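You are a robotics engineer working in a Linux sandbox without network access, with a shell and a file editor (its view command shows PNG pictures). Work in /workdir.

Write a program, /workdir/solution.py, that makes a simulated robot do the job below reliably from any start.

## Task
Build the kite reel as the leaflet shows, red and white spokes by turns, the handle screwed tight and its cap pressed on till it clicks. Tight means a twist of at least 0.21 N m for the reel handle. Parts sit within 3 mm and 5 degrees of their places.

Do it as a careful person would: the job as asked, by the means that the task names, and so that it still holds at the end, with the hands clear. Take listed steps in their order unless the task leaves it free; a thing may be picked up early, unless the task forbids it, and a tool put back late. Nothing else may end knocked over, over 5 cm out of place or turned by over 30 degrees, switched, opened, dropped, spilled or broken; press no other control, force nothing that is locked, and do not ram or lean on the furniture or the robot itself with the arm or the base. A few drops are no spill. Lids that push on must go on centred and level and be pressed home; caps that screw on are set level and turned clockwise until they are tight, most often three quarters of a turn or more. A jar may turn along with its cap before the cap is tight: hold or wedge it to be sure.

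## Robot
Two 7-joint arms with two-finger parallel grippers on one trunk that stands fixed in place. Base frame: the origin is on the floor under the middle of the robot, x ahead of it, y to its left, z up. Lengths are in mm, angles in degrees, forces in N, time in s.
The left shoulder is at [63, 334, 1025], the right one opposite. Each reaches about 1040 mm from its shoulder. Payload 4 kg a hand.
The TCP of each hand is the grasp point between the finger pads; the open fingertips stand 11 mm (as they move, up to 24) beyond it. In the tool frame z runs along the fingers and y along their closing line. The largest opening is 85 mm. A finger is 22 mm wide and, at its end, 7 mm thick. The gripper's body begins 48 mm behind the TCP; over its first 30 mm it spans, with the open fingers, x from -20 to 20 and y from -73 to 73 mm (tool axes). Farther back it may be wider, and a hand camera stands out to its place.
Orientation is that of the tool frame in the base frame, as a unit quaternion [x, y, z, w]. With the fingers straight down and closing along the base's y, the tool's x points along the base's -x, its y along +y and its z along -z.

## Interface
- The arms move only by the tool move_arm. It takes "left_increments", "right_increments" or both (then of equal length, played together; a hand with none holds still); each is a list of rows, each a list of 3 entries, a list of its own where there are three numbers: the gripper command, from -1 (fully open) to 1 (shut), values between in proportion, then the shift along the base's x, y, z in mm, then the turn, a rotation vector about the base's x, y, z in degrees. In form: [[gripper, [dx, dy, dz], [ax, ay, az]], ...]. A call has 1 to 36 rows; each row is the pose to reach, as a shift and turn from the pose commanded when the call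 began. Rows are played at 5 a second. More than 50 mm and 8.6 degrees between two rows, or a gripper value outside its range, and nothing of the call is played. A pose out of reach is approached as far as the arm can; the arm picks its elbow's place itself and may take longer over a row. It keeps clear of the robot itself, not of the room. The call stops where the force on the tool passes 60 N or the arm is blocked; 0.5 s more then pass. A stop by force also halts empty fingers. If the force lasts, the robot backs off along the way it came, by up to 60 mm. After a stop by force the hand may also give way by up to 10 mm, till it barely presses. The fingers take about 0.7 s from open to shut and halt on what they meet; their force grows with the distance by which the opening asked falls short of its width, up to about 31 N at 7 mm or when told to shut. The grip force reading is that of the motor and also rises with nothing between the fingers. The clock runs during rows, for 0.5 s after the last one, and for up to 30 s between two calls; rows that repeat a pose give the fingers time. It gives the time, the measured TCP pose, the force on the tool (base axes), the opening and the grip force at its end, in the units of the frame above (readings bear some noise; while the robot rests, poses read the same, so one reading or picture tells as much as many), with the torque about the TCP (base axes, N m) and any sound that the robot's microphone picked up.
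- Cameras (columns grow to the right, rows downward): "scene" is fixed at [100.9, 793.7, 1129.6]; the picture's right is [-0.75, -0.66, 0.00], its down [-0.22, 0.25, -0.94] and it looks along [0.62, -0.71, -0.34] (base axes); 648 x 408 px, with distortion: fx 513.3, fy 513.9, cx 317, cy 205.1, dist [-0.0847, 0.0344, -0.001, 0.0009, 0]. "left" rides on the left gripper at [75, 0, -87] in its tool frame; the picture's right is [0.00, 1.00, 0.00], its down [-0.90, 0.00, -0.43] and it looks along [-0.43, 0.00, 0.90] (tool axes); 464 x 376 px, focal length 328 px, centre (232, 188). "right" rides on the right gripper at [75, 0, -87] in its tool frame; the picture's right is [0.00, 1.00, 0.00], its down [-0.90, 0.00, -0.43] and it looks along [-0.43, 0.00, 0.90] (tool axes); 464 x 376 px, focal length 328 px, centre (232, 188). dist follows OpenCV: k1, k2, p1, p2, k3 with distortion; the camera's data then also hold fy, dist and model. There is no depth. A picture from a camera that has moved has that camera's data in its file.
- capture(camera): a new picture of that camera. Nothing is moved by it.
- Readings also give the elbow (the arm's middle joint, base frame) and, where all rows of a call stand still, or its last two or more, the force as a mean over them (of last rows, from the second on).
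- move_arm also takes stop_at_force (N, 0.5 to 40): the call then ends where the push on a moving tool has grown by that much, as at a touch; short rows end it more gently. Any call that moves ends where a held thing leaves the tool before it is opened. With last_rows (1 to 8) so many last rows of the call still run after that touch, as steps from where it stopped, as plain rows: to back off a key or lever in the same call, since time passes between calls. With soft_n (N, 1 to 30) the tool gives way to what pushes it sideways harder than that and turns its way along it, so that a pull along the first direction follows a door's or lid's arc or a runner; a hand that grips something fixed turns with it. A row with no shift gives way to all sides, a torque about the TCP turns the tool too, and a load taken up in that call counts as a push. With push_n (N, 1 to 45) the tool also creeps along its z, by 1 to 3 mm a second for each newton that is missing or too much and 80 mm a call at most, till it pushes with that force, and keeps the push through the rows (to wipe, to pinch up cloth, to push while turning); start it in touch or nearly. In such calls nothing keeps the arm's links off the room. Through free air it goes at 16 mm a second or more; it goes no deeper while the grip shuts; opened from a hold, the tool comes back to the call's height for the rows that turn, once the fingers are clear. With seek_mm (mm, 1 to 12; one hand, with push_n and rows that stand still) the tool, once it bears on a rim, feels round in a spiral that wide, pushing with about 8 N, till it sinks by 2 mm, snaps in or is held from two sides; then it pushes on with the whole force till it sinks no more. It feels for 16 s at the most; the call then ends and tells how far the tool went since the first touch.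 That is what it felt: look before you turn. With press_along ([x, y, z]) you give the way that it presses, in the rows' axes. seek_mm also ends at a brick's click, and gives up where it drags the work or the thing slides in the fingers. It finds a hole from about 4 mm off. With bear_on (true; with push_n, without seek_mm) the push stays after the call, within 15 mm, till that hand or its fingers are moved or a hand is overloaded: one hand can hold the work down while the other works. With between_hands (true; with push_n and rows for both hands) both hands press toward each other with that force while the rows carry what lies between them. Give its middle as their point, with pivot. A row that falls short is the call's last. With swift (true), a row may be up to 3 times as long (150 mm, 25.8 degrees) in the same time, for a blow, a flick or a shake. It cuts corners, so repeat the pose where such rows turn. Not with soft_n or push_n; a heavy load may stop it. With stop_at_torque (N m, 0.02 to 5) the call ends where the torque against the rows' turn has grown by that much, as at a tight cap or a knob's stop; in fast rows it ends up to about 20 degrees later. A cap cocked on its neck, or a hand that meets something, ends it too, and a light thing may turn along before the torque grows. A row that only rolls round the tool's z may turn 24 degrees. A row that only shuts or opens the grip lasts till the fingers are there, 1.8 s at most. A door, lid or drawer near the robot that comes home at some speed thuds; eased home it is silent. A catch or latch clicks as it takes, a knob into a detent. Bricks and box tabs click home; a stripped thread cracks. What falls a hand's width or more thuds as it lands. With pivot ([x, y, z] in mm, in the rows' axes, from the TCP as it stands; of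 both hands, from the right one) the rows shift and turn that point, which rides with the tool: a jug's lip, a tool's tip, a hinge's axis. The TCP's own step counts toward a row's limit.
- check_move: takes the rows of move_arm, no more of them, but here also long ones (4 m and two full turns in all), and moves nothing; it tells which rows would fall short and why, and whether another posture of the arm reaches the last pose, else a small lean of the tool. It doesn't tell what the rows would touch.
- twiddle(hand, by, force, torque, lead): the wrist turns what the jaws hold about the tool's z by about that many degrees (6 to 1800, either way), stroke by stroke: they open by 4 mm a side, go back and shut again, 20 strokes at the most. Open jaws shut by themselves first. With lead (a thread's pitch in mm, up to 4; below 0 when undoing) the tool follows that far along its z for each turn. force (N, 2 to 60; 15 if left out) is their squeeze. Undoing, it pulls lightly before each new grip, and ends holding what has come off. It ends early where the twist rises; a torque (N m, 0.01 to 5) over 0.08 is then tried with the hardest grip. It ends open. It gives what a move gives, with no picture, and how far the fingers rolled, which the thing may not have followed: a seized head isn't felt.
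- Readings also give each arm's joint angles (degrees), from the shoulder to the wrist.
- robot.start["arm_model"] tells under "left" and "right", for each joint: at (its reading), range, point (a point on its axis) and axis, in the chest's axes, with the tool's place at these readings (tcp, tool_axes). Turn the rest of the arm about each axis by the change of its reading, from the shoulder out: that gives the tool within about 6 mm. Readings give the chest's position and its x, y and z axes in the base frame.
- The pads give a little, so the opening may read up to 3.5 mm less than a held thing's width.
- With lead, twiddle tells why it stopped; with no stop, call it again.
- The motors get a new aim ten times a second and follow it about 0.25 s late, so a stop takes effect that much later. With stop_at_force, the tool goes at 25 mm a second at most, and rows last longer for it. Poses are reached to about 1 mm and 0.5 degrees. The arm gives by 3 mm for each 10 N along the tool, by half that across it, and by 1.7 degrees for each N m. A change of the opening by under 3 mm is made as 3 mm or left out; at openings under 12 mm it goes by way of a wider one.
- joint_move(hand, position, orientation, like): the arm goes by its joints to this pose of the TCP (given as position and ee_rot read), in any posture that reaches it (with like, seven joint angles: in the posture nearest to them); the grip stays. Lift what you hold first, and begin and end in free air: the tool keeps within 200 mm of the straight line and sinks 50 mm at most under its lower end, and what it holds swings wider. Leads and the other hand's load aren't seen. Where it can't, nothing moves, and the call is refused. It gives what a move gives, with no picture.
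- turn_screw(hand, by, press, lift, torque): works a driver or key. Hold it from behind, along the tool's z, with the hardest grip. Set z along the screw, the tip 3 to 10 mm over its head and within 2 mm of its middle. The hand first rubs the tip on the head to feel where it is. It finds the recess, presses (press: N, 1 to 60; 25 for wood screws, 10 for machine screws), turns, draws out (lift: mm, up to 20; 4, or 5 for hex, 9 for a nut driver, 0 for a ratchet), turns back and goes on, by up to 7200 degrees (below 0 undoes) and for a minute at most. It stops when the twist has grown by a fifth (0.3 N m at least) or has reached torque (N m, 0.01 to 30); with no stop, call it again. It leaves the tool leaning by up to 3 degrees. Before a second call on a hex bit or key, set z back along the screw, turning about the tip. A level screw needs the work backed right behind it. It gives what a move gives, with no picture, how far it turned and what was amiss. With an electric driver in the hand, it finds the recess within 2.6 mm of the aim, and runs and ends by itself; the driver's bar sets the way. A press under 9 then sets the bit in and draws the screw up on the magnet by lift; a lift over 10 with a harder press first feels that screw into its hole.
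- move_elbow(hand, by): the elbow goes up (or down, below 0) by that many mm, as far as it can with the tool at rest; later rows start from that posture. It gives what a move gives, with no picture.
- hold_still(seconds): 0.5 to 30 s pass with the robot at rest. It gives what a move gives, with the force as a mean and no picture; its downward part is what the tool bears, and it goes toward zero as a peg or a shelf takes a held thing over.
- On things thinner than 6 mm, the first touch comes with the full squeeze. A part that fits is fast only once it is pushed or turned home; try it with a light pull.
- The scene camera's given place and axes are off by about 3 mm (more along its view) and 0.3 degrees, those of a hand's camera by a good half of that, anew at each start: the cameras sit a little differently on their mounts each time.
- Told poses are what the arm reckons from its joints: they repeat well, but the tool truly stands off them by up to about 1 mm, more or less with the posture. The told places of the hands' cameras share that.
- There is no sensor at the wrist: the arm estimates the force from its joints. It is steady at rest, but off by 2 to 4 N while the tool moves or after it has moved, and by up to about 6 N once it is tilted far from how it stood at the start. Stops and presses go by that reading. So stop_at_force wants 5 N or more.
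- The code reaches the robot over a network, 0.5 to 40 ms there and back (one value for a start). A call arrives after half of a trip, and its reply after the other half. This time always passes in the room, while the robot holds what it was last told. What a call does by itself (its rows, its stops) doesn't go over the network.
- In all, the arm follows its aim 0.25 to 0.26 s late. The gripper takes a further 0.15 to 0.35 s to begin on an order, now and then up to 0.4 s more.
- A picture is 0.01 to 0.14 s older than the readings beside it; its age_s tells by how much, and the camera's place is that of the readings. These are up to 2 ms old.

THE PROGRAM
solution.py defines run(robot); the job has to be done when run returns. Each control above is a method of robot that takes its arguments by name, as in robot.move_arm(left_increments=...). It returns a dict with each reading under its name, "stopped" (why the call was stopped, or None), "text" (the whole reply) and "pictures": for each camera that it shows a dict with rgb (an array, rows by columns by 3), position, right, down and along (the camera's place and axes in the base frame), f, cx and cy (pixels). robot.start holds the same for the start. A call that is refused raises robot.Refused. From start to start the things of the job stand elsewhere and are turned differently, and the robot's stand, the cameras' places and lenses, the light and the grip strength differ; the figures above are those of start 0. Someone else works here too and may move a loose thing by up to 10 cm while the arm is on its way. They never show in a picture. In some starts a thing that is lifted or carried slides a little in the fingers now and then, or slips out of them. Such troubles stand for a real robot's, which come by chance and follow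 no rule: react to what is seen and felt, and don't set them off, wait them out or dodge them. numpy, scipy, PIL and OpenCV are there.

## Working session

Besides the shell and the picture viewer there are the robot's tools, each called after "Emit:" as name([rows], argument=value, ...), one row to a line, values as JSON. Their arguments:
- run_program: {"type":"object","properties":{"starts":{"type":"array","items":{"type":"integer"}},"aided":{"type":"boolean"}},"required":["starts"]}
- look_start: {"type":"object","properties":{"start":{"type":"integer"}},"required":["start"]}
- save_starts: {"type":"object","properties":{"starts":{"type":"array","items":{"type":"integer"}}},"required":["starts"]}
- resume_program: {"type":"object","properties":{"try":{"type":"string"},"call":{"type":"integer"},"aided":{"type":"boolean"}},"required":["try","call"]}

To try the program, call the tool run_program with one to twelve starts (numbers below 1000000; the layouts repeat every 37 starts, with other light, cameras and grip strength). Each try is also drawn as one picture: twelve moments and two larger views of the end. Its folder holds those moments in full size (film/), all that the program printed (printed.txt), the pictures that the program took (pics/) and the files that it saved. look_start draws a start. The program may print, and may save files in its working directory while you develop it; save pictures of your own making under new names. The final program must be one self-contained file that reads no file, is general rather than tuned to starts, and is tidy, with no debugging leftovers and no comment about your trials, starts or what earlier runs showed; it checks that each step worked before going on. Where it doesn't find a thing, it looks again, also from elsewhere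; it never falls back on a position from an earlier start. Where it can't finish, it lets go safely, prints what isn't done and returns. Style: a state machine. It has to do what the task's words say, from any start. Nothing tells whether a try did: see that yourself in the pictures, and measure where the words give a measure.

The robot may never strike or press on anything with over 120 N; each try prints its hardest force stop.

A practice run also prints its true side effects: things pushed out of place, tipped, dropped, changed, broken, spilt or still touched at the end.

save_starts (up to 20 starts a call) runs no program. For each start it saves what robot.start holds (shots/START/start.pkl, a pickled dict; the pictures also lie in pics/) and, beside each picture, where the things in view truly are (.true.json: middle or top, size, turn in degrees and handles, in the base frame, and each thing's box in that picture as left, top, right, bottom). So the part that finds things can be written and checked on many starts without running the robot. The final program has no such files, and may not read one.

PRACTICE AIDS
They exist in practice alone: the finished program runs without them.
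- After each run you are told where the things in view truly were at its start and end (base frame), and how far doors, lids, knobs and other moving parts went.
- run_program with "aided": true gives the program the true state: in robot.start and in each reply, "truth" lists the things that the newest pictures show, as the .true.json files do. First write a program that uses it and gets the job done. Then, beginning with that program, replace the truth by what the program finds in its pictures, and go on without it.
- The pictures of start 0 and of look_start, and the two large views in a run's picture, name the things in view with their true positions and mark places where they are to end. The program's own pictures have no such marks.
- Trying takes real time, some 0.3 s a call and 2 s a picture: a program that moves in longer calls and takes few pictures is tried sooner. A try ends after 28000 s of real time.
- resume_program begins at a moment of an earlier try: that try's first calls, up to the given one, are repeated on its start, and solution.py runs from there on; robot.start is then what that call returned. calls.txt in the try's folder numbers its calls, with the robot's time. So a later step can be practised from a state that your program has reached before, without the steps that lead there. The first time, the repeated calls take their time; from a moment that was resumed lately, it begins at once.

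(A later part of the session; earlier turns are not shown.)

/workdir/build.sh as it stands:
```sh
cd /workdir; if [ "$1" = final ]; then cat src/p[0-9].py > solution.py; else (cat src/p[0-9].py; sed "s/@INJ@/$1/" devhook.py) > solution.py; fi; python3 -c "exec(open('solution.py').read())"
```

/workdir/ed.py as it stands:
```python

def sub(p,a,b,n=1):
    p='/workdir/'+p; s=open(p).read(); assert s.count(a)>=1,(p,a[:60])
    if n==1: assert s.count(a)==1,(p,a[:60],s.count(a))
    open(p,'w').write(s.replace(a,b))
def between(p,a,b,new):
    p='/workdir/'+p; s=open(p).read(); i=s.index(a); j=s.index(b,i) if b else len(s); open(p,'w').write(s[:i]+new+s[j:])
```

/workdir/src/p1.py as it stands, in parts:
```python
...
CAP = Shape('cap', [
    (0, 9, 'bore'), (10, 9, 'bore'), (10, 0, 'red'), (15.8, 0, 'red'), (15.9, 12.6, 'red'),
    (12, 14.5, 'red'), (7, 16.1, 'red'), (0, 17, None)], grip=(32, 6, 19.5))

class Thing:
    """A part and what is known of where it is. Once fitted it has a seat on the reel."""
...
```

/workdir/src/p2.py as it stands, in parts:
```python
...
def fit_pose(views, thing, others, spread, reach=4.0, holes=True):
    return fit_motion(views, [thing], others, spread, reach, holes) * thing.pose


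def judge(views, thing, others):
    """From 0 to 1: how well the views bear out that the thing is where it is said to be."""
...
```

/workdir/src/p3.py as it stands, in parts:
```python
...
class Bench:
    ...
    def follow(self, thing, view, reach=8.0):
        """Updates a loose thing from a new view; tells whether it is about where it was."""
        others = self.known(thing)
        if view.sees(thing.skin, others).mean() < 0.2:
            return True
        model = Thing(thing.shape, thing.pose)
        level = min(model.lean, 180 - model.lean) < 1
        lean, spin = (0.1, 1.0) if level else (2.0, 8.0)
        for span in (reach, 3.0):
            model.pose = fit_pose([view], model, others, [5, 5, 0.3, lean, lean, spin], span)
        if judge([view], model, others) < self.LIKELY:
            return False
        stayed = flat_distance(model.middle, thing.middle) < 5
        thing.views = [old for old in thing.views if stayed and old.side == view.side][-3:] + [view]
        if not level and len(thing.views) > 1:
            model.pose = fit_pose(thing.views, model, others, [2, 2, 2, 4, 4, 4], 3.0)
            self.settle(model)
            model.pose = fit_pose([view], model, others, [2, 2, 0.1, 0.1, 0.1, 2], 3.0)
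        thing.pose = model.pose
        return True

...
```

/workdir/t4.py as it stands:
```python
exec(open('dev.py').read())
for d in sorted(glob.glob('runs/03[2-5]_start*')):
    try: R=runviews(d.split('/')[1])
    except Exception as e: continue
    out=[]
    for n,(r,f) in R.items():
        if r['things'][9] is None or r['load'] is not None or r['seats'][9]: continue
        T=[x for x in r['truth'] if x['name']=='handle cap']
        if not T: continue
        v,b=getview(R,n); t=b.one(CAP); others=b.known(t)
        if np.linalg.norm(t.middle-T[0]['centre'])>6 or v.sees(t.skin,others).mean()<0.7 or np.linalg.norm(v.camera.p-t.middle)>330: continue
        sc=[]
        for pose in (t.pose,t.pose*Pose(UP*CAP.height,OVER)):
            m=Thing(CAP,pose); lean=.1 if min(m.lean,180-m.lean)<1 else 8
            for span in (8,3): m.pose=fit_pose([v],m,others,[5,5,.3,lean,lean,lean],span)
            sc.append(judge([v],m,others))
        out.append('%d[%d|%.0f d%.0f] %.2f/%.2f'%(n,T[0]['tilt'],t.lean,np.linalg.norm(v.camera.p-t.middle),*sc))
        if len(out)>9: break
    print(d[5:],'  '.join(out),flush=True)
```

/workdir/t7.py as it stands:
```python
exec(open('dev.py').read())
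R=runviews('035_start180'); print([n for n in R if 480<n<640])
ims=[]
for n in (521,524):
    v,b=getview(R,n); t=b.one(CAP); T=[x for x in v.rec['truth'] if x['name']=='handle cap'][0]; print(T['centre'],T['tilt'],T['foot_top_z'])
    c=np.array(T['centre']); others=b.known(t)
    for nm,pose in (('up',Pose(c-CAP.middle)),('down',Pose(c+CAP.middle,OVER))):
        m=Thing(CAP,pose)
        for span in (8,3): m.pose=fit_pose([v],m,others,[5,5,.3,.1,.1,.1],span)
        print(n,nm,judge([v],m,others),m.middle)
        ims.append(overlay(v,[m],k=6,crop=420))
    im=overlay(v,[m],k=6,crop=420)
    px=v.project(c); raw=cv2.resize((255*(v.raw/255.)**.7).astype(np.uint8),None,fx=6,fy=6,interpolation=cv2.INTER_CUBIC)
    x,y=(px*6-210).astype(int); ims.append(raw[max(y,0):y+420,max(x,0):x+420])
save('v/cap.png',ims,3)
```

View /workdir/v/cap.png

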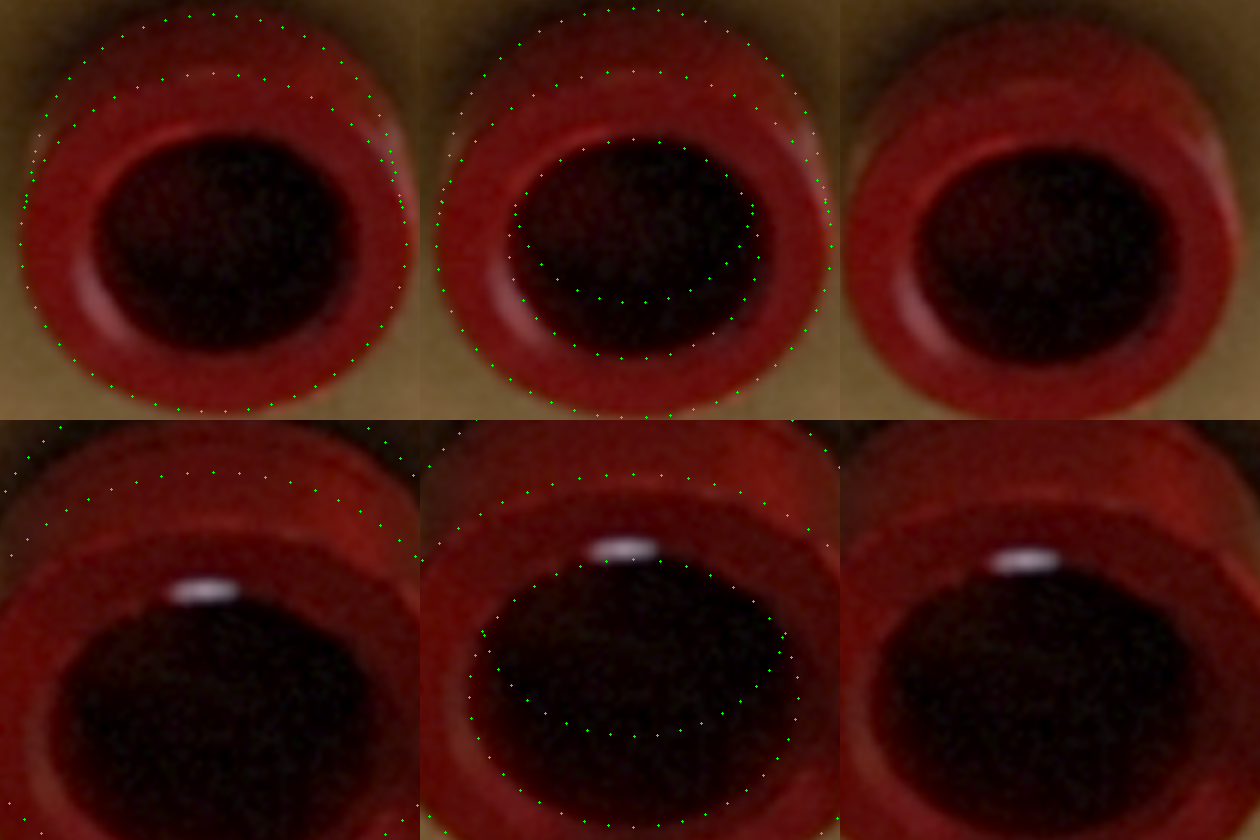

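```bash
cd /workdir && python3 - <<'E'
from ed import *
sub('src/p1.py',"""    (0, 9, 'bore'), (10, 9, 'bore'), (10, 0, 'red'), (15.8, 0, 'red'), (15.9, 12.6, 'red'),
    (12, 14.5, 'red'), (7, 16.1, 'red'), (0, 17, None)], grip=(32, 6, 19.5))""","""    (0, 0, 'dark'), (10, 0, 'red'), (15.8, 0, 'red'), (15.9, 12.6, 'red'), (12, 14.5, 'red'),
    (7, 16.1, 'red'), (0, 17, None)], grip=(32, 6, 19.5))""")
E
python3 t7.py; timeout 500 python3 t4.py
```

```text
[481, 484, 490, 494, 496, 501, 503, 510, 512, 521, 524, 527, 533, 535, 544, 546, 554, 557, 566, 569, 573, 581, 583, 592, 594, 603, 606, 615, 618, 621, 630, 632]
[551.0, 9.0, 752.0] 180 [744.0, 761.0]
521 up 0.6525442771348404 [548.69  10.63 752.31]
521 down 0.8027216895847327 [551.05  10.17 752.02]
[551.0, 9.0, 752.0] 180 [744.0, 761.0]
524 up 0.33937851232028426 [551.75  10.25 752.14]
524 down 0.8312642224840274 [551.76  10.16 752.52]
032_start47 275[24|25 d294] 0.70/0.52  277[24|25 d288] 0.79/0.52  281[24|25 d194] 0.84/0.40  392[24|25 d263] 0.77/0.52  394[24|25 d263] 0.82/0.52  397[24|24 d160] 0.85/0.63  400[24|23 d129] 0.60/0.22  417[0|0 d154] 0.77/0.60  420[0|0 d129] 0.72/0.49
032_start51 281[0|0 d297] 0.82/0.45  283[0|0 d268] 0.71/0.33  287[0|0 d194] 0.85/0.28  290[0|0 d162] 0.88/0.16  397[0|0 d266] 0.84/0.48  399[0|0 d267] 0.74/0.25  402[0|0 d156] 0.82/0.48  405[0|0 d131] 0.82/0.36  418[0|0 d155] 0.90/0.25  421[0|0 d130] 0.88/0.45
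032_start52 384[0|0 d157] 0.87/0.67  387[0|0 d129] 0.89/0.58
032_start56 266[0|0 d288] 0.79/0.43  268[0|0 d301] 0.78/0.23  401[0|0 d157] 0.87/0.51  404[0|0 d131] 0.86/0.37  420[0|0 d152] 0.91/0.68  423[0|0 d126] 0.92/0.59
032_start57 24[0|0 d316] 0.87/0.28  30[0|0 d329] 0.79/0.29  270[0|0 d284] 0.85/0.27  373[0|0 d154] 0.88/0.66  376[0|0 d126] 0.87/0.62
032_start59 255[0|0 d294] 0.85/0.56  257[0|0 d291] 0.86/0.47  261[0|0 d197] 0.87/0.40  371[0|0 d262] 0.88/0.51  373[0|0 d262] 0.89/0.47  376[0|0 d153] 0.88/0.67  379[0|0 d128] 0.83/0.44  392[0|0 d154] 0.91/0.68  395[0|0 d126] 0.92/0.66
032_start62 264[0|0 d289] 0.84/0.56  266[0|0 d294] 0.78/0.32  379[0|0 d154] 0.92/0.56  382[0|0 d128] 0.92/0.41  399[0|0 d154] 0.90/0.50  402[0|0 d130] 0.86/0.41
032_start67 
033_start104 314[0|0 d266] 0.83/0.64  316[0|0 d303] 0.77/0.34  320[0|0 d195] 0.87/0.35  333[0|0 d264] 0.79/0.60  335[0|0 d297] 0.77/0.29  393[0|0 d263] 0.76/0.58  395[0|0 d297] 0.77/0.29  453[0|0 d263] 0.79/0.61  455[0|0 d298] 0.78/0.31  513[0|0 d263] 0.75/0.54
033_start107 
033_start109 
033_start75 404[0|0 d283] 0.70/0.45  406[0|0 d266] 0.83/0.32  409[0|0 d180] 0.71/0.47  524[0|0 d260] 0.86/0.43  526[0|0 d259] 0.86/0.36  529[0|0 d150] 0.84/0.48  532[0|0 d124] 0.84/0.36  545[0|0 d156] 0.86/0.65  548[0|0 d131] 0.83/0.43  562[0|2 d265] 0.83/0.33
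033_start77 
033_start78 
033_start81 
033_start82 
033_start85 23[0|0 d313] 0.86/0.32  29[0|0 d322] 0.83/0.34  380[0|0 d241] 0.88/0.32  382[0|0 d318] 0.82/0.29  520[0|0 d154] 0.88/0.65  523[0|0 d127] 0.90/0.65  540[0|0 d155] 0.91/0.66  543[0|0 d127] 0.90/0.51
033_start86 
033_start87 393[0|0 d299] 0.88/0.57  395[0|0 d276] 0.88/0.40  533[0|0 d263] 0.87/0.48  535[0|0 d263] 0.86/0.33  538[0|0 d153] 0.94/0.70  541[0|0 d127] 0.90/0.44  554[0|0 d152] 0.88/0.26  557[0|0 d126] 0.85/0.40  570[0|0 d209] 0.89/0.66  573[0|0 d126] 0.77/0.56
033_start90 
034_start109 398[0|0 d159] 0.85/0.62  401[0|0 d130] 0.79/0.55
035_start153 426[22|21 d326] 0.74/0.44  428[22|21 d293] 0.74/0.46  590[22|21 d266] 0.84/0.57  592[22|21 d266] 0.76/0.37  596[22|24 d148] 0.78/0.27  599[22|22 d130] 0.84/0.22  612[0|0 d265] 0.84/0.46  614[0|0 d266] 0.83/0.30  617[0|0 d155] 0.85/0.62  620[0|0 d130] 0.87/0.37
035_start165 349[0|0 d288] 0.81/0.46  351[0|0 d265] 0.81/0.30  474[0|0 d263] 0.84/0.31  476[0|0 d262] 0.86/0.27  479[0|0 d153] 0.87/0.62  482[0|0 d126] 0.84/0.38  496[0|0 d157] 0.90/0.66  499[0|0 d129] 0.89/0.67
035_start169 309[0|0 d291] 0.85/0.36  376[0|0 d255] 0.76/0.49  378[0|0 d303] 0.86/0.44  381[0|0 d186] 0.82/0.39  384[0|0 d150] 0.88/0.44  399[0|0 d302] 0.51/0.38  495[0|0 d262] 0.86/0.45  497[0|0 d263] 0.87/0.44  502[0|0 d156] 0.85/0.58  505[0|0 d128] 0.87/0.61
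035_start171 254[0|0 d249] 0.78/0.45  256[0|0 d306] 0.80/0.34  299[0|0 d291] 0.71/0.23  305[0|0 d249] 0.90/0.55  390[0|0 d158] 0.89/0.66  393[0|0 d129] 0.94/0.68
035_start172 
035_start174 
035_start175 
035_start177 
035_start179 
035_start180 296[0|0 d311] 0.84/0.52  298[0|0 d269] 0.83/0.51  435[0|0 d267] 0.86/0.59  437[0|0 d267] 0.86/0.40  440[0|0 d157] 0.89/0.66  443[0|0 d132] 0.91/0.47  456[0|0 d156] 0.88/0.66  459[0|0 d130] 0.83/0.59  477[86|101 d265] 0.58/0.66  481[86|110 d140] 0.90/0.81
035_start182 294[0|0 d277] 0.85/0.59  296[0|0 d281] 0.83/0.44  300[0|0 d225] 0.64/0.40  303[0|0 d211] 0.65/0.47  414[0|0 d263] 0.82/0.56  416[0|0 d261] 0.86/0.47  421[0|0 d160] 0.92/0.66  424[0|0 d132] 0.92/0.64  442[0|0 d157] 0.88/0.62  445[0|0 d131] 0.83/0.42
035_start184 
```

```bash
cd /workdir && python3 - <<'E'
from ed import *
sub('src/p3.py',"""        model = Thing(thing.shape, thing.pose)
        level = min(model.lean, 180 - model.lean) < 1
        lean, spin = (0.1, 1.0) if level else (2.0, 8.0)
        for span in (reach, 3.0):
            model.pose = fit_pose([view], model, others, [5, 5, 0.3, lean, lean, spin], span)
        if judge([view], model, others) < self.LIKELY:
            return False
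""","""        level = min(thing.lean, 180 - thing.lean) < 1
        lean, spin = (0.1, 1.0) if level else (2.0, 8.0)
        model = Thing(thing.shape, thing.pose)
        rivals = [Thing(CAP, thing.pose * CAP.flip)] if level and thing.shape is CAP else []
        for each, span in itertools.product([model, *rivals], (reach, 3.0)):
            each.pose = fit_pose([view], each, others, [5, 5, 0.3, lean, lean, spin], span)
        bars = [self.LIKELY] + [judge([view], rival, others) for rival in rivals]
        if judge([view], model, others) < max(bars):
            return False
""")
E
for d in runs/0[23]*_start*; do if [ -f $d/log.txt ]; then a=$(grep -c "slipped out" $d/log.txt); b=$(grep -c "INJECTED" $d/log.txt); e=$(grep -E "not done|is built" $d/log.txt | cut -c1-40); echo "$d slips=$a inj=$b $e"; fi; done
```

```text
runs/034_start109 slips=0 inj=0 the kite reel is built
runs/035_start153 slips=7 inj=5 the kite reel is built
runs/035_start165 slips=3 inj=3 the kite reel is built
runs/035_start169 slips=3 inj=3 the kite reel is built
runs/035_start171 slips=0 inj=0 the kite reel is built
runs/035_start172 slips=2 inj=2 not done: red spoke 1, red spoke 2, red 
runs/035_start174 slips=2 inj=2 not done: white spoke 1, white spoke 2, 
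runs/035_start175 slips=1 inj=1 not done: white spoke 2, white spoke 3, 
runs/035_start177 slips=1 inj=1 not done: white spoke 2, white spoke 3, 
runs/035_start179 slips=2 inj=2 not done: white spoke 1, white spoke 2, 
runs/035_start180 slips=2 inj=2 not done: cap set on, cap pressed home
runs/035_start182 slips=3 inj=3 the kite reel is built
runs/035_start184 slips=2 inj=1 not done: hub, red spoke 1, red spoke 2,
```

```bash
cd /workdir && ls runs | tr '\n' ' '; echo; for d in runs/03[0-3]*_start* runs/02[5-9]*_start*; do if [ -f $d/printed.txt ]; then a=$(grep -c "slipped out" $d/printed.txt); b=$(grep -c "INJECTED" $d/printed.txt); e=$(grep -E "not done|is built" $d/printed.txt | cut -c1-40); s=$(grep "slipped out" $d/printed.txt | cut -c1-60| tr '\n' '|'); echo "$d slips=$a inj=$b $e $s"; fi; done; grep -B6 -A3 "slipped out" runs/035_start153/log.txt | cut -c1-170 | head -120
```

```text
003_start0 004_start0 005_start0 006_start0 007_start0 008_start0 009_start0 010_start0 011_start0 012_start0 013_start0 014_start0 015_start0 016_start0 017_start0 018_start0 019_start111 020_start113 020_start116 020_start120 020_start121 020_start125 020_start126 020_start129 020_start130 020_start133 020_start134 020_start146 021_start37 022_start37 023_start37 023_start39 023_start43 023_start46 024_start37 025_start37 026_start37 027_start42 027_start55 027_start65 027_start83 028_start37 028_start39 028_start42 028_start43 028_start46 028_start55 028_start65 028_start83 029_start42 030_start42 031_start42 032_start47 032_start51 032_start52 032_start56 032_start57 032_start59 032_start62 032_start67 033_start104 033_start107 033_start109 033_start75 033_start77 033_start78 033_start81 033_start82 033_start85 033_start86 033_start87 033_start90 034_start109 035_start153 035_start165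 035_start169 035_start171 035_start172 035_start174 035_start175 035_start177 035_start179 035_start180 035_start182 035_start184 
runs/030_start42 slips=0 inj=0  
runs/031_start42 slips=0 inj=0  
runs/032_start47 slips=0 inj=0 the kite reel is built 
runs/032_start51 slips=0 inj=0 the kite reel is built 
runs/032_start52 slips=0 inj=0 the kite reel is built 
runs/032_start56 slips=0 inj=0 the kite reel is built 
runs/032_start57 slips=0 inj=0 the kite reel is built 
runs/032_start59 slips=0 inj=0 the kite reel is built 
runs/032_start62 slips=0 inj=0 the kite reel is built 
runs/032_start67 slips=1 inj=0 not done: white spoke 2, white spoke 3,  white spoke 2: the white spoke slipped out of the left hand|
runs/033_start104 slips=5 inj=4 not done: handle set on, handle run down red spoke 2: the red spoke slipped out of the left hand|ball bearing: the ball bearing slipped out of the left hand|brass collar: the brass collar slipped out of the left hand|brass collar: the brass collar slipped out of the left hand|handle set on: the handle slipped out of the right hand|
runs/033_start107 slips=1 inj=1 not done: white spoke 3, all spokes chec white spoke 3: the white spoke slipped out of the left hand|
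runs/033_start109 slips=1 inj=0 not done: red spoke 1, red spoke 2, red  red spoke 1: the red spoke slipped out of the left hand|
runs/033_start75 slips=4 inj=4 not done: cap set on, cap pressed home red spoke 3: the red spoke slipped out of the left hand|red spoke 3: the red spoke slipped out of the left hand|drilled disc: the drilled disc slipped out of the left hand|cap set on: the cap slipped out of the left hand|
runs/033_start77 slips=2 inj=2 not done: ball bearing, brass collar, ha hub: the hub slipped out of the left hand|ball bearing: the ball bearing slipped out of the left hand|
runs/033_start78 slips=1 inj=1 not done: red spoke 1, red spoke 2, red  red spoke 1: the red spoke slipped out of the left hand|
runs/033_start81 slips=2 inj=2 not done: red spoke 1, red spoke 2, red  red spoke 1: the red spoke slipped out of the left hand|red spoke 1: the red spoke slipped out of the left hand|
runs/033_start82 slips=1 inj=1 not done: ball bearing, brass collar, ha ball bearing: the ball bearing slipped out of the left hand|
runs/033_start85 slips=3 inj=3 the kite reel is built red spoke 1: the red spoke slipped out of the left hand|red spoke 1: the red spoke slipped out of the left hand|cap set on: the cap slipped out of the left hand|
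runs/033_start86 slips=1 inj=0 not done: hub, red spoke 1, red spoke 2, hub: the hub slipped out of the left hand|
runs/033_start87 slips=4 inj=3 the kite reel is built hub: the hub slipped out of the left hand|red spoke 2: the red spoke slipped out of the left hand|red spoke 2: the red spoke slipped out of the left hand|cap set on: the cap slipped out of the left hand|
runs/033_start90 slips=2 inj=1 not done: red spoke 3, white spoke 1, wh red spoke 2: the red spoke slipped out of the left hand|red spoke 3: the red spoke slipped out of the left hand|
runs/025_start37 slips=0 inj=0 not done: handle set on, handle run down 
runs/026_start37 slips=0 inj=0 the kite reel is built 
runs/027_start42 slips=0 inj=0 the kite reel is built 
runs/027_start55 slips=0 inj=0 the kite reel is built 
runs/027_start65 slips=0 inj=0 not done: cap set on, cap pressed home 
runs/027_start83 slips=0 inj=0 the kite reel is built 
runs/028_start37 slips=0 inj=0  
runs/028_start39 slips=0 inj=0  
runs/028_start42 slips=0 inj=0  
runs/028_start43 slips=0 inj=0  
runs/028_start46 slips=0 inj=0  
runs/028_start55 slips=0 inj=0  
runs/028_start65 slips=0 inj=0  
runs/028_start83 slips=0 inj=0  
runs/029_start42 slips=0 inj=0  
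   #43 calibrate left [-1.2 -0.3 -0.5] [-0.04, -0.14, -0.01] err[-0.5  0.2 -0.5] lean 0.0/0 spin -0.2
== disc with axle #43 t=92 real=219
== hub #43 t=92 real=219
   #43 study hub err[ 0.7 -0.8  0.6] lean 0.0/0
   #51 pick left hub at [727.  386.1 814.1] tilt 0 J7 -16 gap 29.5 hold [ 0.2  0.  69.6] err[-0.1  0.   1.1] lean 0.1/0
      #52 stopped in row 4 (left hand): the held thing left the tool; the commanded pose is now the measured one
hub: the hub slipped out of the left hand
== hub #53 t=108 real=262
   #58 spot hub err[-0.8 -0.7  0.6] lean 90.0/90
   #63 study hub err[-0.7 -0.8  0.6] lean 90.0/90
   #71 pick left hub at [728.1 372.1 779.3] tilt 40 J7 96 gap 29.5 hold [37.4  0.  57.1] err[-0.1  0.5  0.6] lean 90.0/90
      #73 stopped in row 15 (left hand): the held thing left the tool; the commanded pose is now the measured one
hub: the hub slipped out of the left hand
== hub #74 t=144 real=340
   #80 spot hub err[ 0.1 -0.2  0.6] lean 90.0/90
   #85 study hub err[0.3 0.1 0.6] lean 90.0/90
--
   #120 follow_reel True 0.91 [644.2 112.8 744.2] -29.2 err[ 0.2 -0.2 -0.3] lean 0.0/0 spin -0.2
   #120 seat_miss hub 0.89 3.0
== red spoke 1 #120 t=219 real=471
   #127 pick left red spoke at [656.2 297.5 820.7] tilt 0 J7 25 gap 17.3 hold [ 0.4 -0.  76.8] err[-0.4 -0.  -0.9] lean 0.2/0
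   INJECTED drop of red spoke at [686.5, 140.7, 860.7] row 10
      #129 the held thing left the tool
red spoke 1: the red spoke slipped out of the left hand
== red spoke 1 #130 t=236 real=497
   #135 spot red spoke err[-0.4 -0.6 -0.1] lean 90.0/90
   #140 study red spoke err[-0.3 -0.5 -0.1] lean 90.0/90
   #147 pick left red spoke at [739.2 217.2 768.2] tilt 0 J7 -26 gap 17.5 hold [-64.2   0.   15.1] err[-1.2  0.2 -0.1] lean 90.0/90
   INJECTED drop of red spoke at [708.8, 176.5, 839.8] row 3
      #150 the held thing left the tool
red spoke 1: the red spoke slipped out of the left hand
== red spoke 1 #151 t=270 real=551
   #156 spot red spoke err[ 0.4 -1.5 -0.1] lean 90.0/90
   #161 study red spoke err[ 0.8 -0.9 -0.1] lean 90.0/90
--
   #340 seat_miss red spoke 0.80 -0.7
   #340 seat_miss white spoke 0.83 0.4
== drilled disc #340 t=551 real=1046
   #347 pick left drilled disc at [609.9 -86.1 780.6] tilt 12 J7 5 gap 43.7 hold [-4.4  0.  36. ] err[-0.7  0.7  0.2] lean 0.2/0 spin 0.6
   INJECTED drop of drilled disc at [612.9, -67.7, 860.6] row 1
      #349 the held thing left the tool
drilled disc: the drilled disc slipped out of the left hand
== drilled disc #350 t=567 real=1075
   #358 spot drilled disc err[-0.3 -1.9 -0.2] lean 0.0/0 spin -0.0
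   #368 pick left drilled disc at [611.3 -86.8 780.7] tilt 0 J7 6 gap 43.7 hold [-0.   0.  35.7] err[-0.8  0.2  0.8] lean 0.3/0 spin 0.7
--
   #459 measure_hold judge 0.58 -> 0.58 turn 0.0 hold [59.5 -0.  43.1] err[ 0.7 -0.7 -0.7] lean 0.3/0
   #463 put_down [564.1 -30.9 815.7] [558.9 -22.5 744. ]
   #470 study handle err[-0.6 -1.7  0.5] lean 0.0/0
   #480 pick left handle at [558.3 -20.7 822.7] tilt 0 J7 -4 gap 31.2 hold [-0.3 -0.  78.4] err[-0.9  0.4 -0.2] lean 0.2/0
   INJECTED drop of handle at [559.5, -21.5, 866.8] row 0
      #482 the held thing left the tool
handle set on: the handle slipped out of the left hand
      #483 stopped in row 3 (left hand): the held thing left the tool; the commanded pose is now the measured one
== handle set on #483 t=799 real=1524
   #491 spot handle err[-0.1 -1.3  0.5] lean 0.0/0
--
   #580 handle_height -0.2 0.2 free -0.15 [(129.0, [642.0, 113.0, 813.0]), (-41.0, [642.0, 113.0, 917.0])]
== cap set on #585 t=1000 real=2103
   #592 study cap err[-0.8 -1.1 -0.5] lean 24.1/22
   #600 pick right cap at [ 620.  -335.4  763.7] tilt 22 J7 63 gap 31.9 hold [ 0.1  0.  25. ] err[-0.1 -1.2 -0.6] lean 22.3/22
   INJECTED drop of cap at [608.8, -277.4, 787.4] row 2
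      #602 the held thing left the tool
cap set on: the cap slipped out of the right hand
== cap set on #603 t=1033 real=2158
   #609 spot cap err[-1.1 -0.9  0.5] lean 0.0/0
   #614 study cap err[-1.1 -0.7  0.5] lean 0.0/0
```

```bash
cd /workdir && sh build.sh && cp -r src src_036
```

```text
(no output)
```

Emit:
run_program(starts=[200,201,202,203,204,205,206,207,208,209,210,211])

```text
start 200: the program ran to its end; ended at 711 s after 407 calls; force stops 0; side effects: none; picture: runs/036_start200/film.png
truly, at the start (base frame, mm): reel disc with axle middle [683.0, 228.0, 813.0], turned -95.0 degrees; reel hub middle [696.0, 664.0, 767.0], turned 91.0 degrees; drilled reel disc middle [619.0, 5.0, 757.0], turned -173.0 degrees; ball bearing middle [593.0, 447.0, 748.0], turned 29.0 degrees; brass collar middle [588.0, 493.0, 750.0], turned 130.0 degrees; red spoke middle [662.0, 588.0, 787.0], turned -89.0 degrees; white spoke middle [663.0, 540.0, 787.0], turned -89.0 degrees; red spoke middle [664.0, 396.0, 787.0], turned -89.0 degrees; white spoke middle [663.0, 492.0, 787.0], turned -89.0 degrees; red spoke middle [664.0, 444.0, 787.0], turned -89.0 degrees; white spoke middle [665.0, 348.0, 787.0], turned -89.0 degrees; reel handle middle [751.0, -13.0, 760.0], turned -112.0 degrees; handle cap middle [594.0, -142.0, 752.0], turned -123.0 degrees
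truly, at the end (base frame, mm): reel disc with axle middle [685.0, 225.0, 813.0], turned 118.0 degrees; reel hub middle [685.0, 225.0, 791.0], turned -97.0 degrees; drilled reel disc middle [684.0, 225.0, 837.0], turned 58.0 degrees; ball bearing middle [685.0, 225.0, 851.0], turned -123.0 degrees; brass collar middle [684.0, 224.0, 862.0], turned -39.0 degrees; red spoke middle [656.0, 280.0, 791.0], turned 28.0 degrees; white spoke middle [623.0, 227.0, 791.0], turned 103.0 degrees; red spoke middle [652.0, 172.0, 791.0], turned 73.0 degrees; white spoke middle [717.0, 277.0, 791.0], turned 58.0 degrees; red spoke middle [746.0, 223.0, 791.0], turned 74.0 degrees; white spoke middle [714.0, 170.0, 791.0], turned 163.0 degrees; reel handle middle [685.0, 225.0, 917.0], turned 99.0 degrees; handle cap middle [685.0, 225.0, 966.0], turned -96.0 degrees
ball bearing was not where it had been seen; kite reel is built; end #407 t=711 real=1542

start 201: the program ran to its end; ended at 714 s after 426 calls; force stops 0; side effects: none; picture: runs/036_start201/film.png
truly, at the start (base frame, mm): reel disc with axle middle [638.0, 170.0, 813.0], turned -90.0 degrees; reel hub middle [525.0, 318.0, 776.0], turned 83.0 degrees; drilled reel disc middle [596.0, -84.0, 757.0], turned -13.0 degrees; ball bearing middle [605.0, 424.0, 748.0], turned -79.0 degrees; brass collar middle [589.0, 470.0, 750.0], turned 87.0 degrees; red spoke middle [653.0, 545.0, 787.0], turned -90.0 degrees; white spoke middle [653.0, 497.0, 787.0], turned -90.0 degrees; red spoke middle [653.0, 353.0, 787.0], turned -90.0 degrees; white spoke middle [653.0, 449.0, 787.0], turned -90.0 degrees; red spoke middle [653.0, 401.0, 787.0], turned -90.0 degrees; white spoke middle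 [653.0, 305.0, 787.0], turned -90.0 degrees; reel handle middle [658.0, -326.0, 751.0], turned 93.0 degrees; handle cap middle [603.0, -226.0, 752.0], turned -156.0 degrees; reel parts board middle [688.0, 170.0, 745.0], turned -90.0 degrees
truly, at the end (base frame, mm): reel disc with axle middle [647.0, 175.0, 813.0], turned 115.0 degrees; reel hub middle [647.0, 176.0, 791.0], turned -82.0 degrees; drilled reel disc middle [646.0, 175.0, 837.0], turned -126.0 degrees; ball bearing middle [647.0, 175.0, 851.0], turned 98.0 degrees; brass collar middle [647.0, 175.0, 862.0], turned -99.0 degrees; red spoke middle [682.0, 226.0, 791.0], turned 55.0 degrees; white spoke middle [620.0, 232.0, 791.0], turned 54.0 degrees; red spoke middle [585.0, 181.0, 791.0], turned 55.0 degrees; white spoke middle [708.0, 170.0, 791.0], turned 55.0 degrees; red spoke middle [673.0, 119.0, 791.0], turned 25.0 degrees; white spoke middle [611.0, 125.0, 791.0], turned 100.0 degrees; reel handle middle [647.0, 175.0, 917.0], turned 140.0 degrees; handle cap middle [647.0, 175.0, 966.0], turned -131.0 degrees
kite reel is built; end #426 t=714 real=1553

start 202: the program ran to its end; ended at 715 s after 413 calls; force stops 0; side effects: none; picture: runs/036_start202/film.png
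truly, at the start (base frame, mm): reel disc with axle middle [638.0, 120.0, 813.0], turned -90.0 degrees; reel hub middle [719.0, 411.0, 776.0], turned -154.0 degrees; drilled reel disc middle [633.0, -85.0, 757.0], turned -73.0 degrees; ball bearing middle [543.0, 388.0, 748.0], turned -117.0 degrees; brass collar middle [610.0, 389.0, 750.0], turned -180.0 degrees; red spoke middle [653.0, 495.0, 787.0], turned -90.0 degrees; white spoke middle [653.0, 447.0, 787.0], turned -90.0 degrees; red spoke middle [653.0, 303.0, 787.0], turned -90.0 degrees; white spoke middle [653.0, 399.0, 787.0], turned -90.0 degrees; red spoke middle [653.0, 351.0, 787.0], turned -90.0 degrees; white spoke middle [653.0, 255.0, 787.0], turned -90.0 degrees; reel handle middle [671.0, -250.0, 760.0], turned -1.0 degrees; handle cap middle [608.0, -289.0, 752.0], turned -78.0 degrees
truly, at the end (base frame, mm): reel disc with axle middle [625.0, 113.0, 813.0], turned 114.0 degrees; reel hub middle [625.0, 114.0, 791.0], turned 38.0 degrees; drilled reel disc middle [625.0, 114.0, 837.0], turned 174.0 degrees; ball bearing middle [625.0, 114.0, 851.0], turned 69.0 degrees; brass collar middle [626.0, 114.0, 862.0], turned 8.0 degrees; red spoke middle [661.0, 164.0, 791.0], turned 54.0 degrees; white spoke middle [599.0, 170.0, 791.0], turned 54.0 degrees; red spoke middle [563.0, 120.0, 791.0], turned 145.0 degrees; white spoke middle [686.0, 107.0, 791.0], turned 55.0 degrees; red spoke middle [651.0, 57.0, 791.0], turned 24.0 degrees; white spoke middle [589.0, 63.0, 791.0], turned 115.0 degrees; reel handle middle [625.0, 113.0, 917.0], turned 107.0 degrees; handle cap middle [625.0, 113.0, 966.0], turned -58.0 degrees
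cap was not where it had been seen; kite reel is built; end #413 t=715 real=1581

start 203: the program ran to its end; ended at 692 s after 397 calls; force stops 0; side effects: none; picture: runs/036_start203/film.png
truly, at the start (base frame, mm): reel disc with axle middle [638.0, 70.0, 813.0], turned -90.0 degrees; reel hub middle [579.0, 260.0, 776.0], turned -49.0 degrees; drilled reel disc middle [684.0, -124.0, 757.0], turned -87.0 degrees; ball bearing middle [550.0, 346.0, 748.0], turned -62.0 degrees; brass collar middle [617.0, 335.0, 750.0], turned -157.0 degrees; red spoke middle [653.0, 445.0, 787.0], turned -90.0 degrees; white spoke middle [653.0, 397.0, 787.0], turned -90.0 degrees; red spoke middle [653.0, 253.0, 787.0], turned -90.0 degrees; white spoke middle [653.0, 349.0, 787.0], turned -90.0 degrees; red spoke middle [653.0, 301.0, 787.0], turned -90.0 degrees; white spoke middle [653.0, 205.0, 787.0], turned -90.0 degrees; reel handle middle [582.0, -372.0, 758.0], turned -90.0 degrees; handle cap middle [532.0, -260.0, 752.0], turned 82.0 degrees; reel parts board middle [688.0, 70.0, 745.0], turned -90.0 degrees
truly, at the end (base frame, mm): reel disc with axle middle [638.0, 72.0, 813.0], turned -91.0 degrees; reel hub middle [638.0, 72.0, 791.0], turned -74.0 degrees; drilled reel disc middle [638.0, 72.0, 837.0], turned -91.0 degrees; ball bearing middle [638.0, 72.0, 851.0], turned -91.0 degrees; brass collar middle [638.0, 72.0, 862.0], turned 172.0 degrees; red spoke middle [584.0, 42.0, 791.0], turned -152.0 degrees; white spoke middle [637.0, 10.0, 791.0], turned -137.0 degrees; red spoke middle [692.0, 40.0, 791.0], turned -76.0 degrees; white spoke middle [586.0, 104.0, 791.0], turned -167.0 degrees; red spoke middle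 [640.0, 134.0, 791.0], turned -91.0 degrees; white spoke middle [693.0, 102.0, 791.0], turned -91.0 degrees; reel handle middle [638.0, 72.0, 917.0], turned -120.0 degrees; handle cap middle [638.0, 72.0, 966.0], turned 97.0 degrees
kite reel is built; end #397 t=692 real=1583

start 204: the program ran to its end; ended at 732 s after 424 calls; force stops 0; side effects: none; picture: runs/036_start204/film.png
truly, at the start (base frame, mm): reel disc with axle middle [644.0, 121.0, 813.0], turned -90.0 degrees; reel hub middle [507.0, 61.0, 767.0], turned -167.0 degrees; drilled reel disc middle [737.0, -111.0, 757.0], turned -166.0 degrees; ball bearing middle [574.0, 361.0, 748.0], turned -90.0 degrees; brass collar middle [594.0, 414.0, 750.0], turned -93.0 degrees; red spoke middle [659.0, 496.0, 787.0], turned -90.0 degrees; white spoke middle [659.0, 448.0, 787.0], turned -90.0 degrees; red spoke middle [659.0, 304.0, 787.0], turned -90.0 degrees; white spoke middle [659.0, 400.0, 787.0], turned -90.0 degrees; red spoke middle [659.0, 352.0, 787.0], turned -90.0 degrees; white spoke middle [659.0, 256.0, 787.0], turned -90.0 degrees; reel handle middle [724.0, -292.0, 760.0], turned -145.0 degrees; handle cap middle [608.0, -282.0, 752.0], turned -128.0 degrees; reel parts board middle [694.0, 121.0, 745.0], turned -90.0 degrees
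truly, at the end (base frame, mm): reel disc with axle middle [640.0, 121.0, 813.0], turned 132.0 degrees; reel hub middle [641.0, 121.0, 791.0], turned 76.0 degrees; drilled reel disc middle [640.0, 122.0, 837.0], turned 72.0 degrees; ball bearing middle [640.0, 122.0, 851.0], turned 103.0 degrees; brass collar middle [640.0, 122.0, 862.0], turned 99.0 degrees; red spoke middle [659.0, 181.0, 791.0], turned 73.0 degrees; white spoke middle [598.0, 167.0, 791.0], turned 73.0 degrees; red spoke middle [580.0, 108.0, 791.0], turned 163.0 degrees; white spoke middle [701.0, 135.0, 791.0], turned 73.0 degrees; red spoke middle [682.0, 76.0, 791.0], turned 42.0 degrees; white spoke middle [622.0, 62.0, 791.0], turned 118.0 degrees; reel handle middle [640.0, 121.0, 917.0], turned 65.0 degrees; handle cap middle [640.0, 121.0, 966.0], turned -100.0 degrees
kite reel is built; end #424 t=732 real=1553

start 205: the program ran to its end; ended at 664 s after 394 calls; force stops 0; side effects: none; picture: runs/036_start205/film.png
truly, at the start (base frame, mm): reel disc with axle middle [638.0, 130.0, 813.0], turned -176.0 degrees; reel hub middle [514.0, 150.0, 776.0], turned 147.0 degrees; drilled reel disc middle [748.0, -121.0, 757.0], turned -58.0 degrees; ball bearing middle [558.0, 350.0, 748.0], turned -89.0 degrees; brass collar middle [557.0, 425.0, 750.0], turned -89.0 degrees; red spoke middle [641.0, 487.0, 787.0], turned -89.0 degrees; white spoke middle [642.0, 439.0, 787.0], turned -89.0 degrees; red spoke middle [644.0, 295.0, 787.0], turned -89.0 degrees; white spoke middle [642.0, 391.0, 787.0], turned -89.0 degrees; red spoke middle [643.0, 343.0, 787.0], turned -89.0 degrees; white spoke middle [645.0, 247.0, 787.0], turned -89.0 degrees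; reel handle middle [676.0, -314.0, 760.0], turned 81.0 degrees; handle cap middle [584.0, -143.0, 752.0], turned -11.0 degrees; reel parts board middle [682.0, 112.0, 745.0], turned -89.0 degrees
truly, at the end (base frame, mm): reel disc with axle middle [636.0, 133.0, 813.0], turned 51.0 degrees; reel hub middle [636.0, 134.0, 791.0], turned 18.0 degrees; drilled reel disc middle [636.0, 134.0, 837.0], turned -129.0 degrees; ball bearing middle [636.0, 134.0, 851.0], turned 110.0 degrees; brass collar middle [636.0, 134.0, 862.0], turned 98.0 degrees; red spoke middle [614.0, 192.0, 791.0], turned 111.0 degrees; white spoke middle [575.0, 143.0, 791.0], turned 95.0 degrees; red spoke middle [597.0, 85.0, 791.0], turned 171.0 degrees; white spoke middle [675.0, 182.0, 791.0], turned 66.0 degrees; red spoke middle [697.0, 124.0, 791.0], turned 170.0 degrees; white spoke middle [658.0, 76.0, 791.0], turned 171.0 degrees; reel handle middle [636.0, 133.0, 917.0], turned -31.0 degrees; handle cap middle [636.0, 133.0, 966.0], turned 6.0 degrees
kite reel is built; end #394 t=664 real=1539

start 206: the program ran to its end; ended at 668 s after 391 calls; force stops 0; side effects: none; picture: runs/036_start206/film.png
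truly, at the start (base frame, mm): reel disc with axle middle [643.0, 163.0, 813.0], turned -91.0 degrees; reel hub middle [732.0, 489.0, 776.0], turned 110.0 degrees; drilled reel disc middle [635.0, -42.0, 757.0], turned -74.0 degrees; ball bearing middle [566.0, 413.0, 748.0], turned -41.0 degrees; brass collar middle [554.0, 467.0, 750.0], turned 76.0 degrees; red spoke middle [662.0, 537.0, 787.0], turned -91.0 degrees; white spoke middle [661.0, 489.0, 787.0], turned -91.0 degrees; red spoke middle [660.0, 345.0, 787.0], turned -91.0 degrees; white spoke middle [661.0, 441.0, 787.0], turned -91.0 degrees; red spoke middle [660.0, 393.0, 787.0], turned -91.0 degrees; white spoke middle [659.0, 297.0, 787.0], turned -91.0 degrees; reel handle middle [598.0, -253.0, 760.0], turned -170.0 degrees; handle cap middle [543.0, -193.0, 752.0], turned -96.0 degrees
truly, at the end (base frame, mm): reel disc with axle middle [645.0, 170.0, 813.0], turned 118.0 degrees; reel hub middle [646.0, 170.0, 791.0], turned -82.0 degrees; drilled reel disc middle [645.0, 170.0, 837.0], turned 178.0 degrees; ball bearing middle [646.0, 170.0, 851.0], turned -177.0 degrees; brass collar middle [645.0, 170.0, 862.0], turned -107.0 degrees; red spoke middle [616.0, 225.0, 791.0], turned 28.0 degrees; white spoke middle [583.0, 172.0, 791.0], turned 88.0 degrees; red spoke middle [612.0, 117.0, 791.0], turned 58.0 degrees; white spoke middle [678.0, 222.0, 791.0], turned 58.0 degrees; red spoke middle [707.0, 168.0, 791.0], turned 58.0 degrees; white spoke middle [675.0, 115.0, 791.0], turned 72.0 degrees; reel handle middle [645.0, 170.0, 917.0], turned -90.0 degrees; handle cap middle [645.0, 170.0, 966.0], turned -70.0 degrees
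truly, parts that move: meter cupboard door turns from 0 (shut) to 105 (open) degrees: 0 at the start, 0 to 0 on the way, 0 at the end
kite reel is built; end #391 t=668 real=1501

start 207: the program ran to its end; ended at 770 s after 455 calls; force stops 0; side effects: none; picture: runs/036_start207/film.png
truly, at the start (base frame, mm): reel disc with axle middle [707.0, 136.0, 813.0], turned 87.0 degrees; reel hub middle [579.0, 65.0, 776.0], turned 50.0 degrees; drilled reel disc middle [624.0, -78.0, 757.0], turned -20.0 degrees; ball bearing middle [549.0, 350.0, 748.0], turned -136.0 degrees; brass collar middle [528.0, 397.0, 750.0], turned -100.0 degrees; red spoke middle [653.0, 495.0, 787.0], turned -90.0 degrees; white spoke middle [653.0, 447.0, 787.0], turned -90.0 degrees; red spoke middle [653.0, 303.0, 787.0], turned -90.0 degrees; white spoke middle [653.0, 399.0, 787.0], turned -90.0 degrees; red spoke middle [653.0, 351.0, 787.0], turned -90.0 degrees; white spoke middle [653.0, 255.0, 787.0], turned -90.0 degrees; reel handle middle [657.0, -249.0, 760.0], turned 86.0 degrees; handle cap middle [538.0, -269.0, 752.0], turned 87.0 degrees
truly, at the end (base frame, mm): reel disc with axle middle [659.0, 145.0, 813.0], turned 80.0 degrees; reel hub middle [659.0, 145.0, 791.0], turned 65.0 degrees; drilled reel disc middle [660.0, 146.0, 837.0], turned -40.0 degrees; ball bearing middle [660.0, 146.0, 851.0], turned -141.0 degrees; brass collar middle [659.0, 146.0, 862.0], turned -140.0 degrees; red spoke middle [649.0, 84.0, 791.0], turned 170.0 degrees; white spoke middle [707.0, 106.0, 791.0], turned -130.0 degrees; red spoke middle [718.0, 167.0, 791.0], turned -71.0 degrees; white spoke middle [601.0, 124.0, 791.0], turned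 -160.0 degrees; red spoke middle [612.0, 185.0, 791.0], turned -161.0 degrees; white spoke middle [670.0, 207.0, 791.0], turned -130.0 degrees; reel handle middle [659.0, 145.0, 917.0], turned 139.0 degrees; handle cap middle [659.0, 145.0, 966.0], turned 108.0 degrees
hub slipped out of left hand; kite reel is built; end #455 t=770 real=1708

start 208: the program ran to its end; ended at 691 s after 400 calls; force stops 0; side effects: none; picture: runs/036_start208/film.png
truly, at the start (base frame, mm): reel disc with axle middle [651.0, 222.0, 813.0], turned -14.0 degrees; reel hub middle [611.0, 541.0, 776.0], turned 34.0 degrees; drilled reel disc middle [673.0, 3.0, 757.0], turned 90.0 degrees; ball bearing middle [532.0, 463.0, 748.0], turned -130.0 degrees; brass collar middle [568.0, 535.0, 750.0], turned -90.0 degrees; red spoke middle [653.0, 595.0, 787.0], turned -90.0 degrees; white spoke middle [653.0, 547.0, 787.0], turned -90.0 degrees; red spoke middle [653.0, 403.0, 787.0], turned -90.0 degrees; white spoke middle [653.0, 499.0, 787.0], turned -90.0 degrees; red spoke middle [653.0, 451.0, 787.0], turned -90.0 degrees; white spoke middle [653.0, 355.0, 787.0], turned -90.0 degrees; reel handle middle [632.0, -226.0, 750.0], turned -88.0 degrees; handle cap middle [553.0, -158.0, 752.0], turned -157.0 degrees
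truly, at the end (base frame, mm): reel disc with axle middle [650.0, 216.0, 813.0], turned -174.0 degrees; reel hub middle [650.0, 216.0, 791.0], turned -129.0 degrees; drilled reel disc middle [650.0, 217.0, 837.0], turned -54.0 degrees; ball bearing middle [650.0, 217.0, 851.0], turned 39.0 degrees; brass collar middle [650.0, 217.0, 862.0], turned 81.0 degrees; red spoke middle [674.0, 273.0, 791.0], turned 66.0 degrees; white spoke middle [613.0, 266.0, 791.0], turned 67.0 degrees; red spoke middle [588.0, 210.0, 791.0], turned 52.0 degrees; white spoke middle [711.0, 224.0, 791.0], turned 51.0 degrees; red spoke middle [687.0, 167.0, 791.0], turned 36.0 degrees; white spoke middle [625.0, 160.0, 791.0], turned 111.0 degrees; reel handle middle [650.0, 216.0, 917.0], turned -62.0 degrees; handle cap middle [650.0, 216.0, 966.0], turned -120.0 degrees
kite reel is built; end #400 t=691 real=1557

start 209: the program ran to its end; ended at 728 s after 428 calls; force stops 0; side effects: none; picture: runs/036_start209/film.png
truly, at the start (base frame, mm): reel disc with axle middle [636.0, 63.0, 813.0], turned -90.0 degrees; reel hub middle [564.0, 204.0, 776.0], turned 119.0 degrees; drilled reel disc middle [631.0, -142.0, 757.0], turned -73.0 degrees; ball bearing middle [532.0, 311.0, 748.0], turned 44.0 degrees; brass collar middle [609.0, 351.0, 750.0], turned -72.0 degrees; red spoke middle [652.0, 438.0, 787.0], turned -90.0 degrees; white spoke middle [652.0, 390.0, 787.0], turned -90.0 degrees; red spoke middle [652.0, 246.0, 787.0], turned -90.0 degrees; white spoke middle [652.0, 342.0, 787.0], turned -90.0 degrees; red spoke middle [652.0, 294.0, 787.0], turned -90.0 degrees; white spoke middle [652.0, 198.0, 787.0], turned -90.0 degrees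; reel handle middle [736.0, -308.0, 760.0], turned -101.0 degrees; handle cap middle [538.0, -332.0, 752.0], turned -145.0 degrees; reel parts board middle [686.0, 63.0, 745.0], turned -90.0 degrees
truly, at the end (base frame, mm): reel disc with axle middle [633.0, 61.0, 813.0], turned 114.0 degrees; reel hub middle [633.0, 62.0, 791.0], turned -52.0 degrees; drilled reel disc middle [634.0, 61.0, 837.0], turned 174.0 degrees; ball bearing middle [634.0, 61.0, 851.0], turned -141.0 degrees; brass collar middle [633.0, 62.0, 862.0], turned 101.0 degrees; red spoke middle [670.0, 111.0, 791.0], turned 54.0 degrees; white spoke middle [608.0, 118.0, 791.0], turned 69.0 degrees; red spoke middle [572.0, 67.0, 791.0], turned 129.0 degrees; white spoke middle [695.0, 55.0, 791.0], turned 39.0 degrees; red spoke middle [659.0, 5.0, 791.0], turned 114.0 degrees; white spoke middle [597.0, 11.0, 791.0], turned 115.0 degrees; reel handle middle [633.0, 61.0, 917.0], turned 43.0 degrees; handle cap middle [633.0, 61.0, 966.0], turned -164.0 degrees
kite reel is built; end #428 t=728 real=1546

start 210: the program ran to its end; ended at 688 s after 403 calls; force stops 0; side effects: none; picture: runs/036_start210/film.png
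truly, at the start (base frame, mm): reel disc with axle middle [698.0, 175.0, 813.0], turned 93.0 degrees; reel hub middle [747.0, 558.0, 776.0], turned 180.0 degrees; drilled reel disc middle [594.0, -47.0, 757.0], turned 10.0 degrees; ball bearing middle [546.0, 453.0, 748.0], turned -98.0 degrees; brass collar middle [595.0, 448.0, 750.0], turned 58.0 degrees; red spoke middle [656.0, 536.0, 787.0], turned -90.0 degrees; white spoke middle [655.0, 488.0, 787.0], turned -90.0 degrees; red spoke middle [655.0, 344.0, 787.0], turned -90.0 degrees; white spoke middle [655.0, 440.0, 787.0], turned -90.0 degrees; red spoke middle [655.0, 392.0, 787.0], turned -90.0 degrees; white spoke middle [654.0, 296.0, 787.0], turned -90.0 degrees; reel handle middle [728.0, -230.0, 760.0], turned 76.0 degrees; handle cap middle [612.0, -243.0, 752.0], turned 127.0 degrees
truly, at the end (base frame, mm): reel disc with axle middle [648.0, 179.0, 813.0], turned 78.0 degrees; reel hub middle [648.0, 180.0, 791.0], turned 144.0 degrees; drilled reel disc middle [648.0, 180.0, 837.0], turned 19.0 degrees; ball bearing middle [648.0, 179.0, 851.0], turned -140.0 degrees; brass collar middle [647.0, 179.0, 862.0], turned 17.0 degrees; red spoke middle [589.0, 160.0, 791.0], turned -162.0 degrees; white spoke middle [636.0, 118.0, 791.0], turned -163.0 degrees; red spoke middle [695.0, 138.0, 791.0], turned -161.0 degrees; white spoke middle [602.0, 220.0, 791.0], turned -162.0 degrees; red spoke middle [660.0, 240.0, 791.0], turned 169.0 degrees; white spoke middle [706.0, 199.0, 791.0], turned -132.0 degrees; reel handle middle [648.0, 179.0, 917.0], turned 134.0 degrees; handle cap middle [648.0, 179.0, 966.0], turned 160.0 degrees
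truly, parts that move: meter cupboard door turns from 0 (shut) to 105 (open) degrees: 0 at the start, 0 to 0 on the way, 0 at the end
kite reel is built; end #403 t=688 real=1654

start 211: the program ran to its end; ended at 707 s after 403 calls; force stops 0; side effects: none; picture: runs/036_start211/film.png
truly, at the start (base frame, mm): reel disc with axle middle [638.0, 70.0, 813.0], turned -90.0 degrees; reel hub middle [742.0, 379.0, 776.0], turned 25.0 degrees; drilled reel disc middle [591.0, -168.0, 757.0], turned -91.0 degrees; ball bearing middle [561.0, 298.0, 748.0], turned 100.0 degrees; brass collar middle [538.0, 357.0, 750.0], turned -56.0 degrees; red spoke middle [653.0, 445.0, 787.0], turned -90.0 degrees; white spoke middle [653.0, 397.0, 787.0], turned -90.0 degrees; red spoke middle [653.0, 253.0, 787.0], turned -90.0 degrees; white spoke middle [653.0, 349.0, 787.0], turned -90.0 degrees; red spoke middle [653.0, 301.0, 787.0], turned -90.0 degrees; white spoke middle [653.0, 205.0, 787.0], turned -90.0 degrees; reel handle middle [649.0, -304.0, 760.0], turned -123.0 degrees; handle cap middle [570.0, -357.0, 752.0], turned 168.0 degrees; reel parts board middle [688.0, 70.0, 745.0], turned -90.0 degrees
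truly, at the end (base frame, mm): reel disc with axle middle [637.0, 68.0, 813.0], turned 142.0 degrees; reel hub middle [637.0, 69.0, 791.0], turned -131.0 degrees; drilled reel disc middle [637.0, 68.0, 837.0], turned 142.0 degrees; ball bearing middle [636.0, 68.0, 851.0], turned -59.0 degrees; brass collar middle [636.0, 68.0, 862.0], turned 146.0 degrees; red spoke middle [646.0, 129.0, 791.0], turned 81.0 degrees; red spoke middle [579.0, 46.0, 791.0], turned 157.0 degrees; white spoke middle [694.0, 91.0, 791.0], turned 66.0 degrees; red spoke middle [685.0, 30.0, 791.0], turned 141.0 degrees; white spoke middle [628.0, 7.0, 791.0], turned 141.0 degrees; reel handle middle [637.0, 68.0, 917.0], turned 70.0 degrees; handle cap middle [637.0, 68.0, 966.0], turned 145.0 degrees
truly, parts that move: meter cupboard door turns from 0 (shut) to 105 (open) degrees: 0 at the start, 0 to 0 on the way, 0 at the end
kite reel is built; end #403 t=707 real=1581
```

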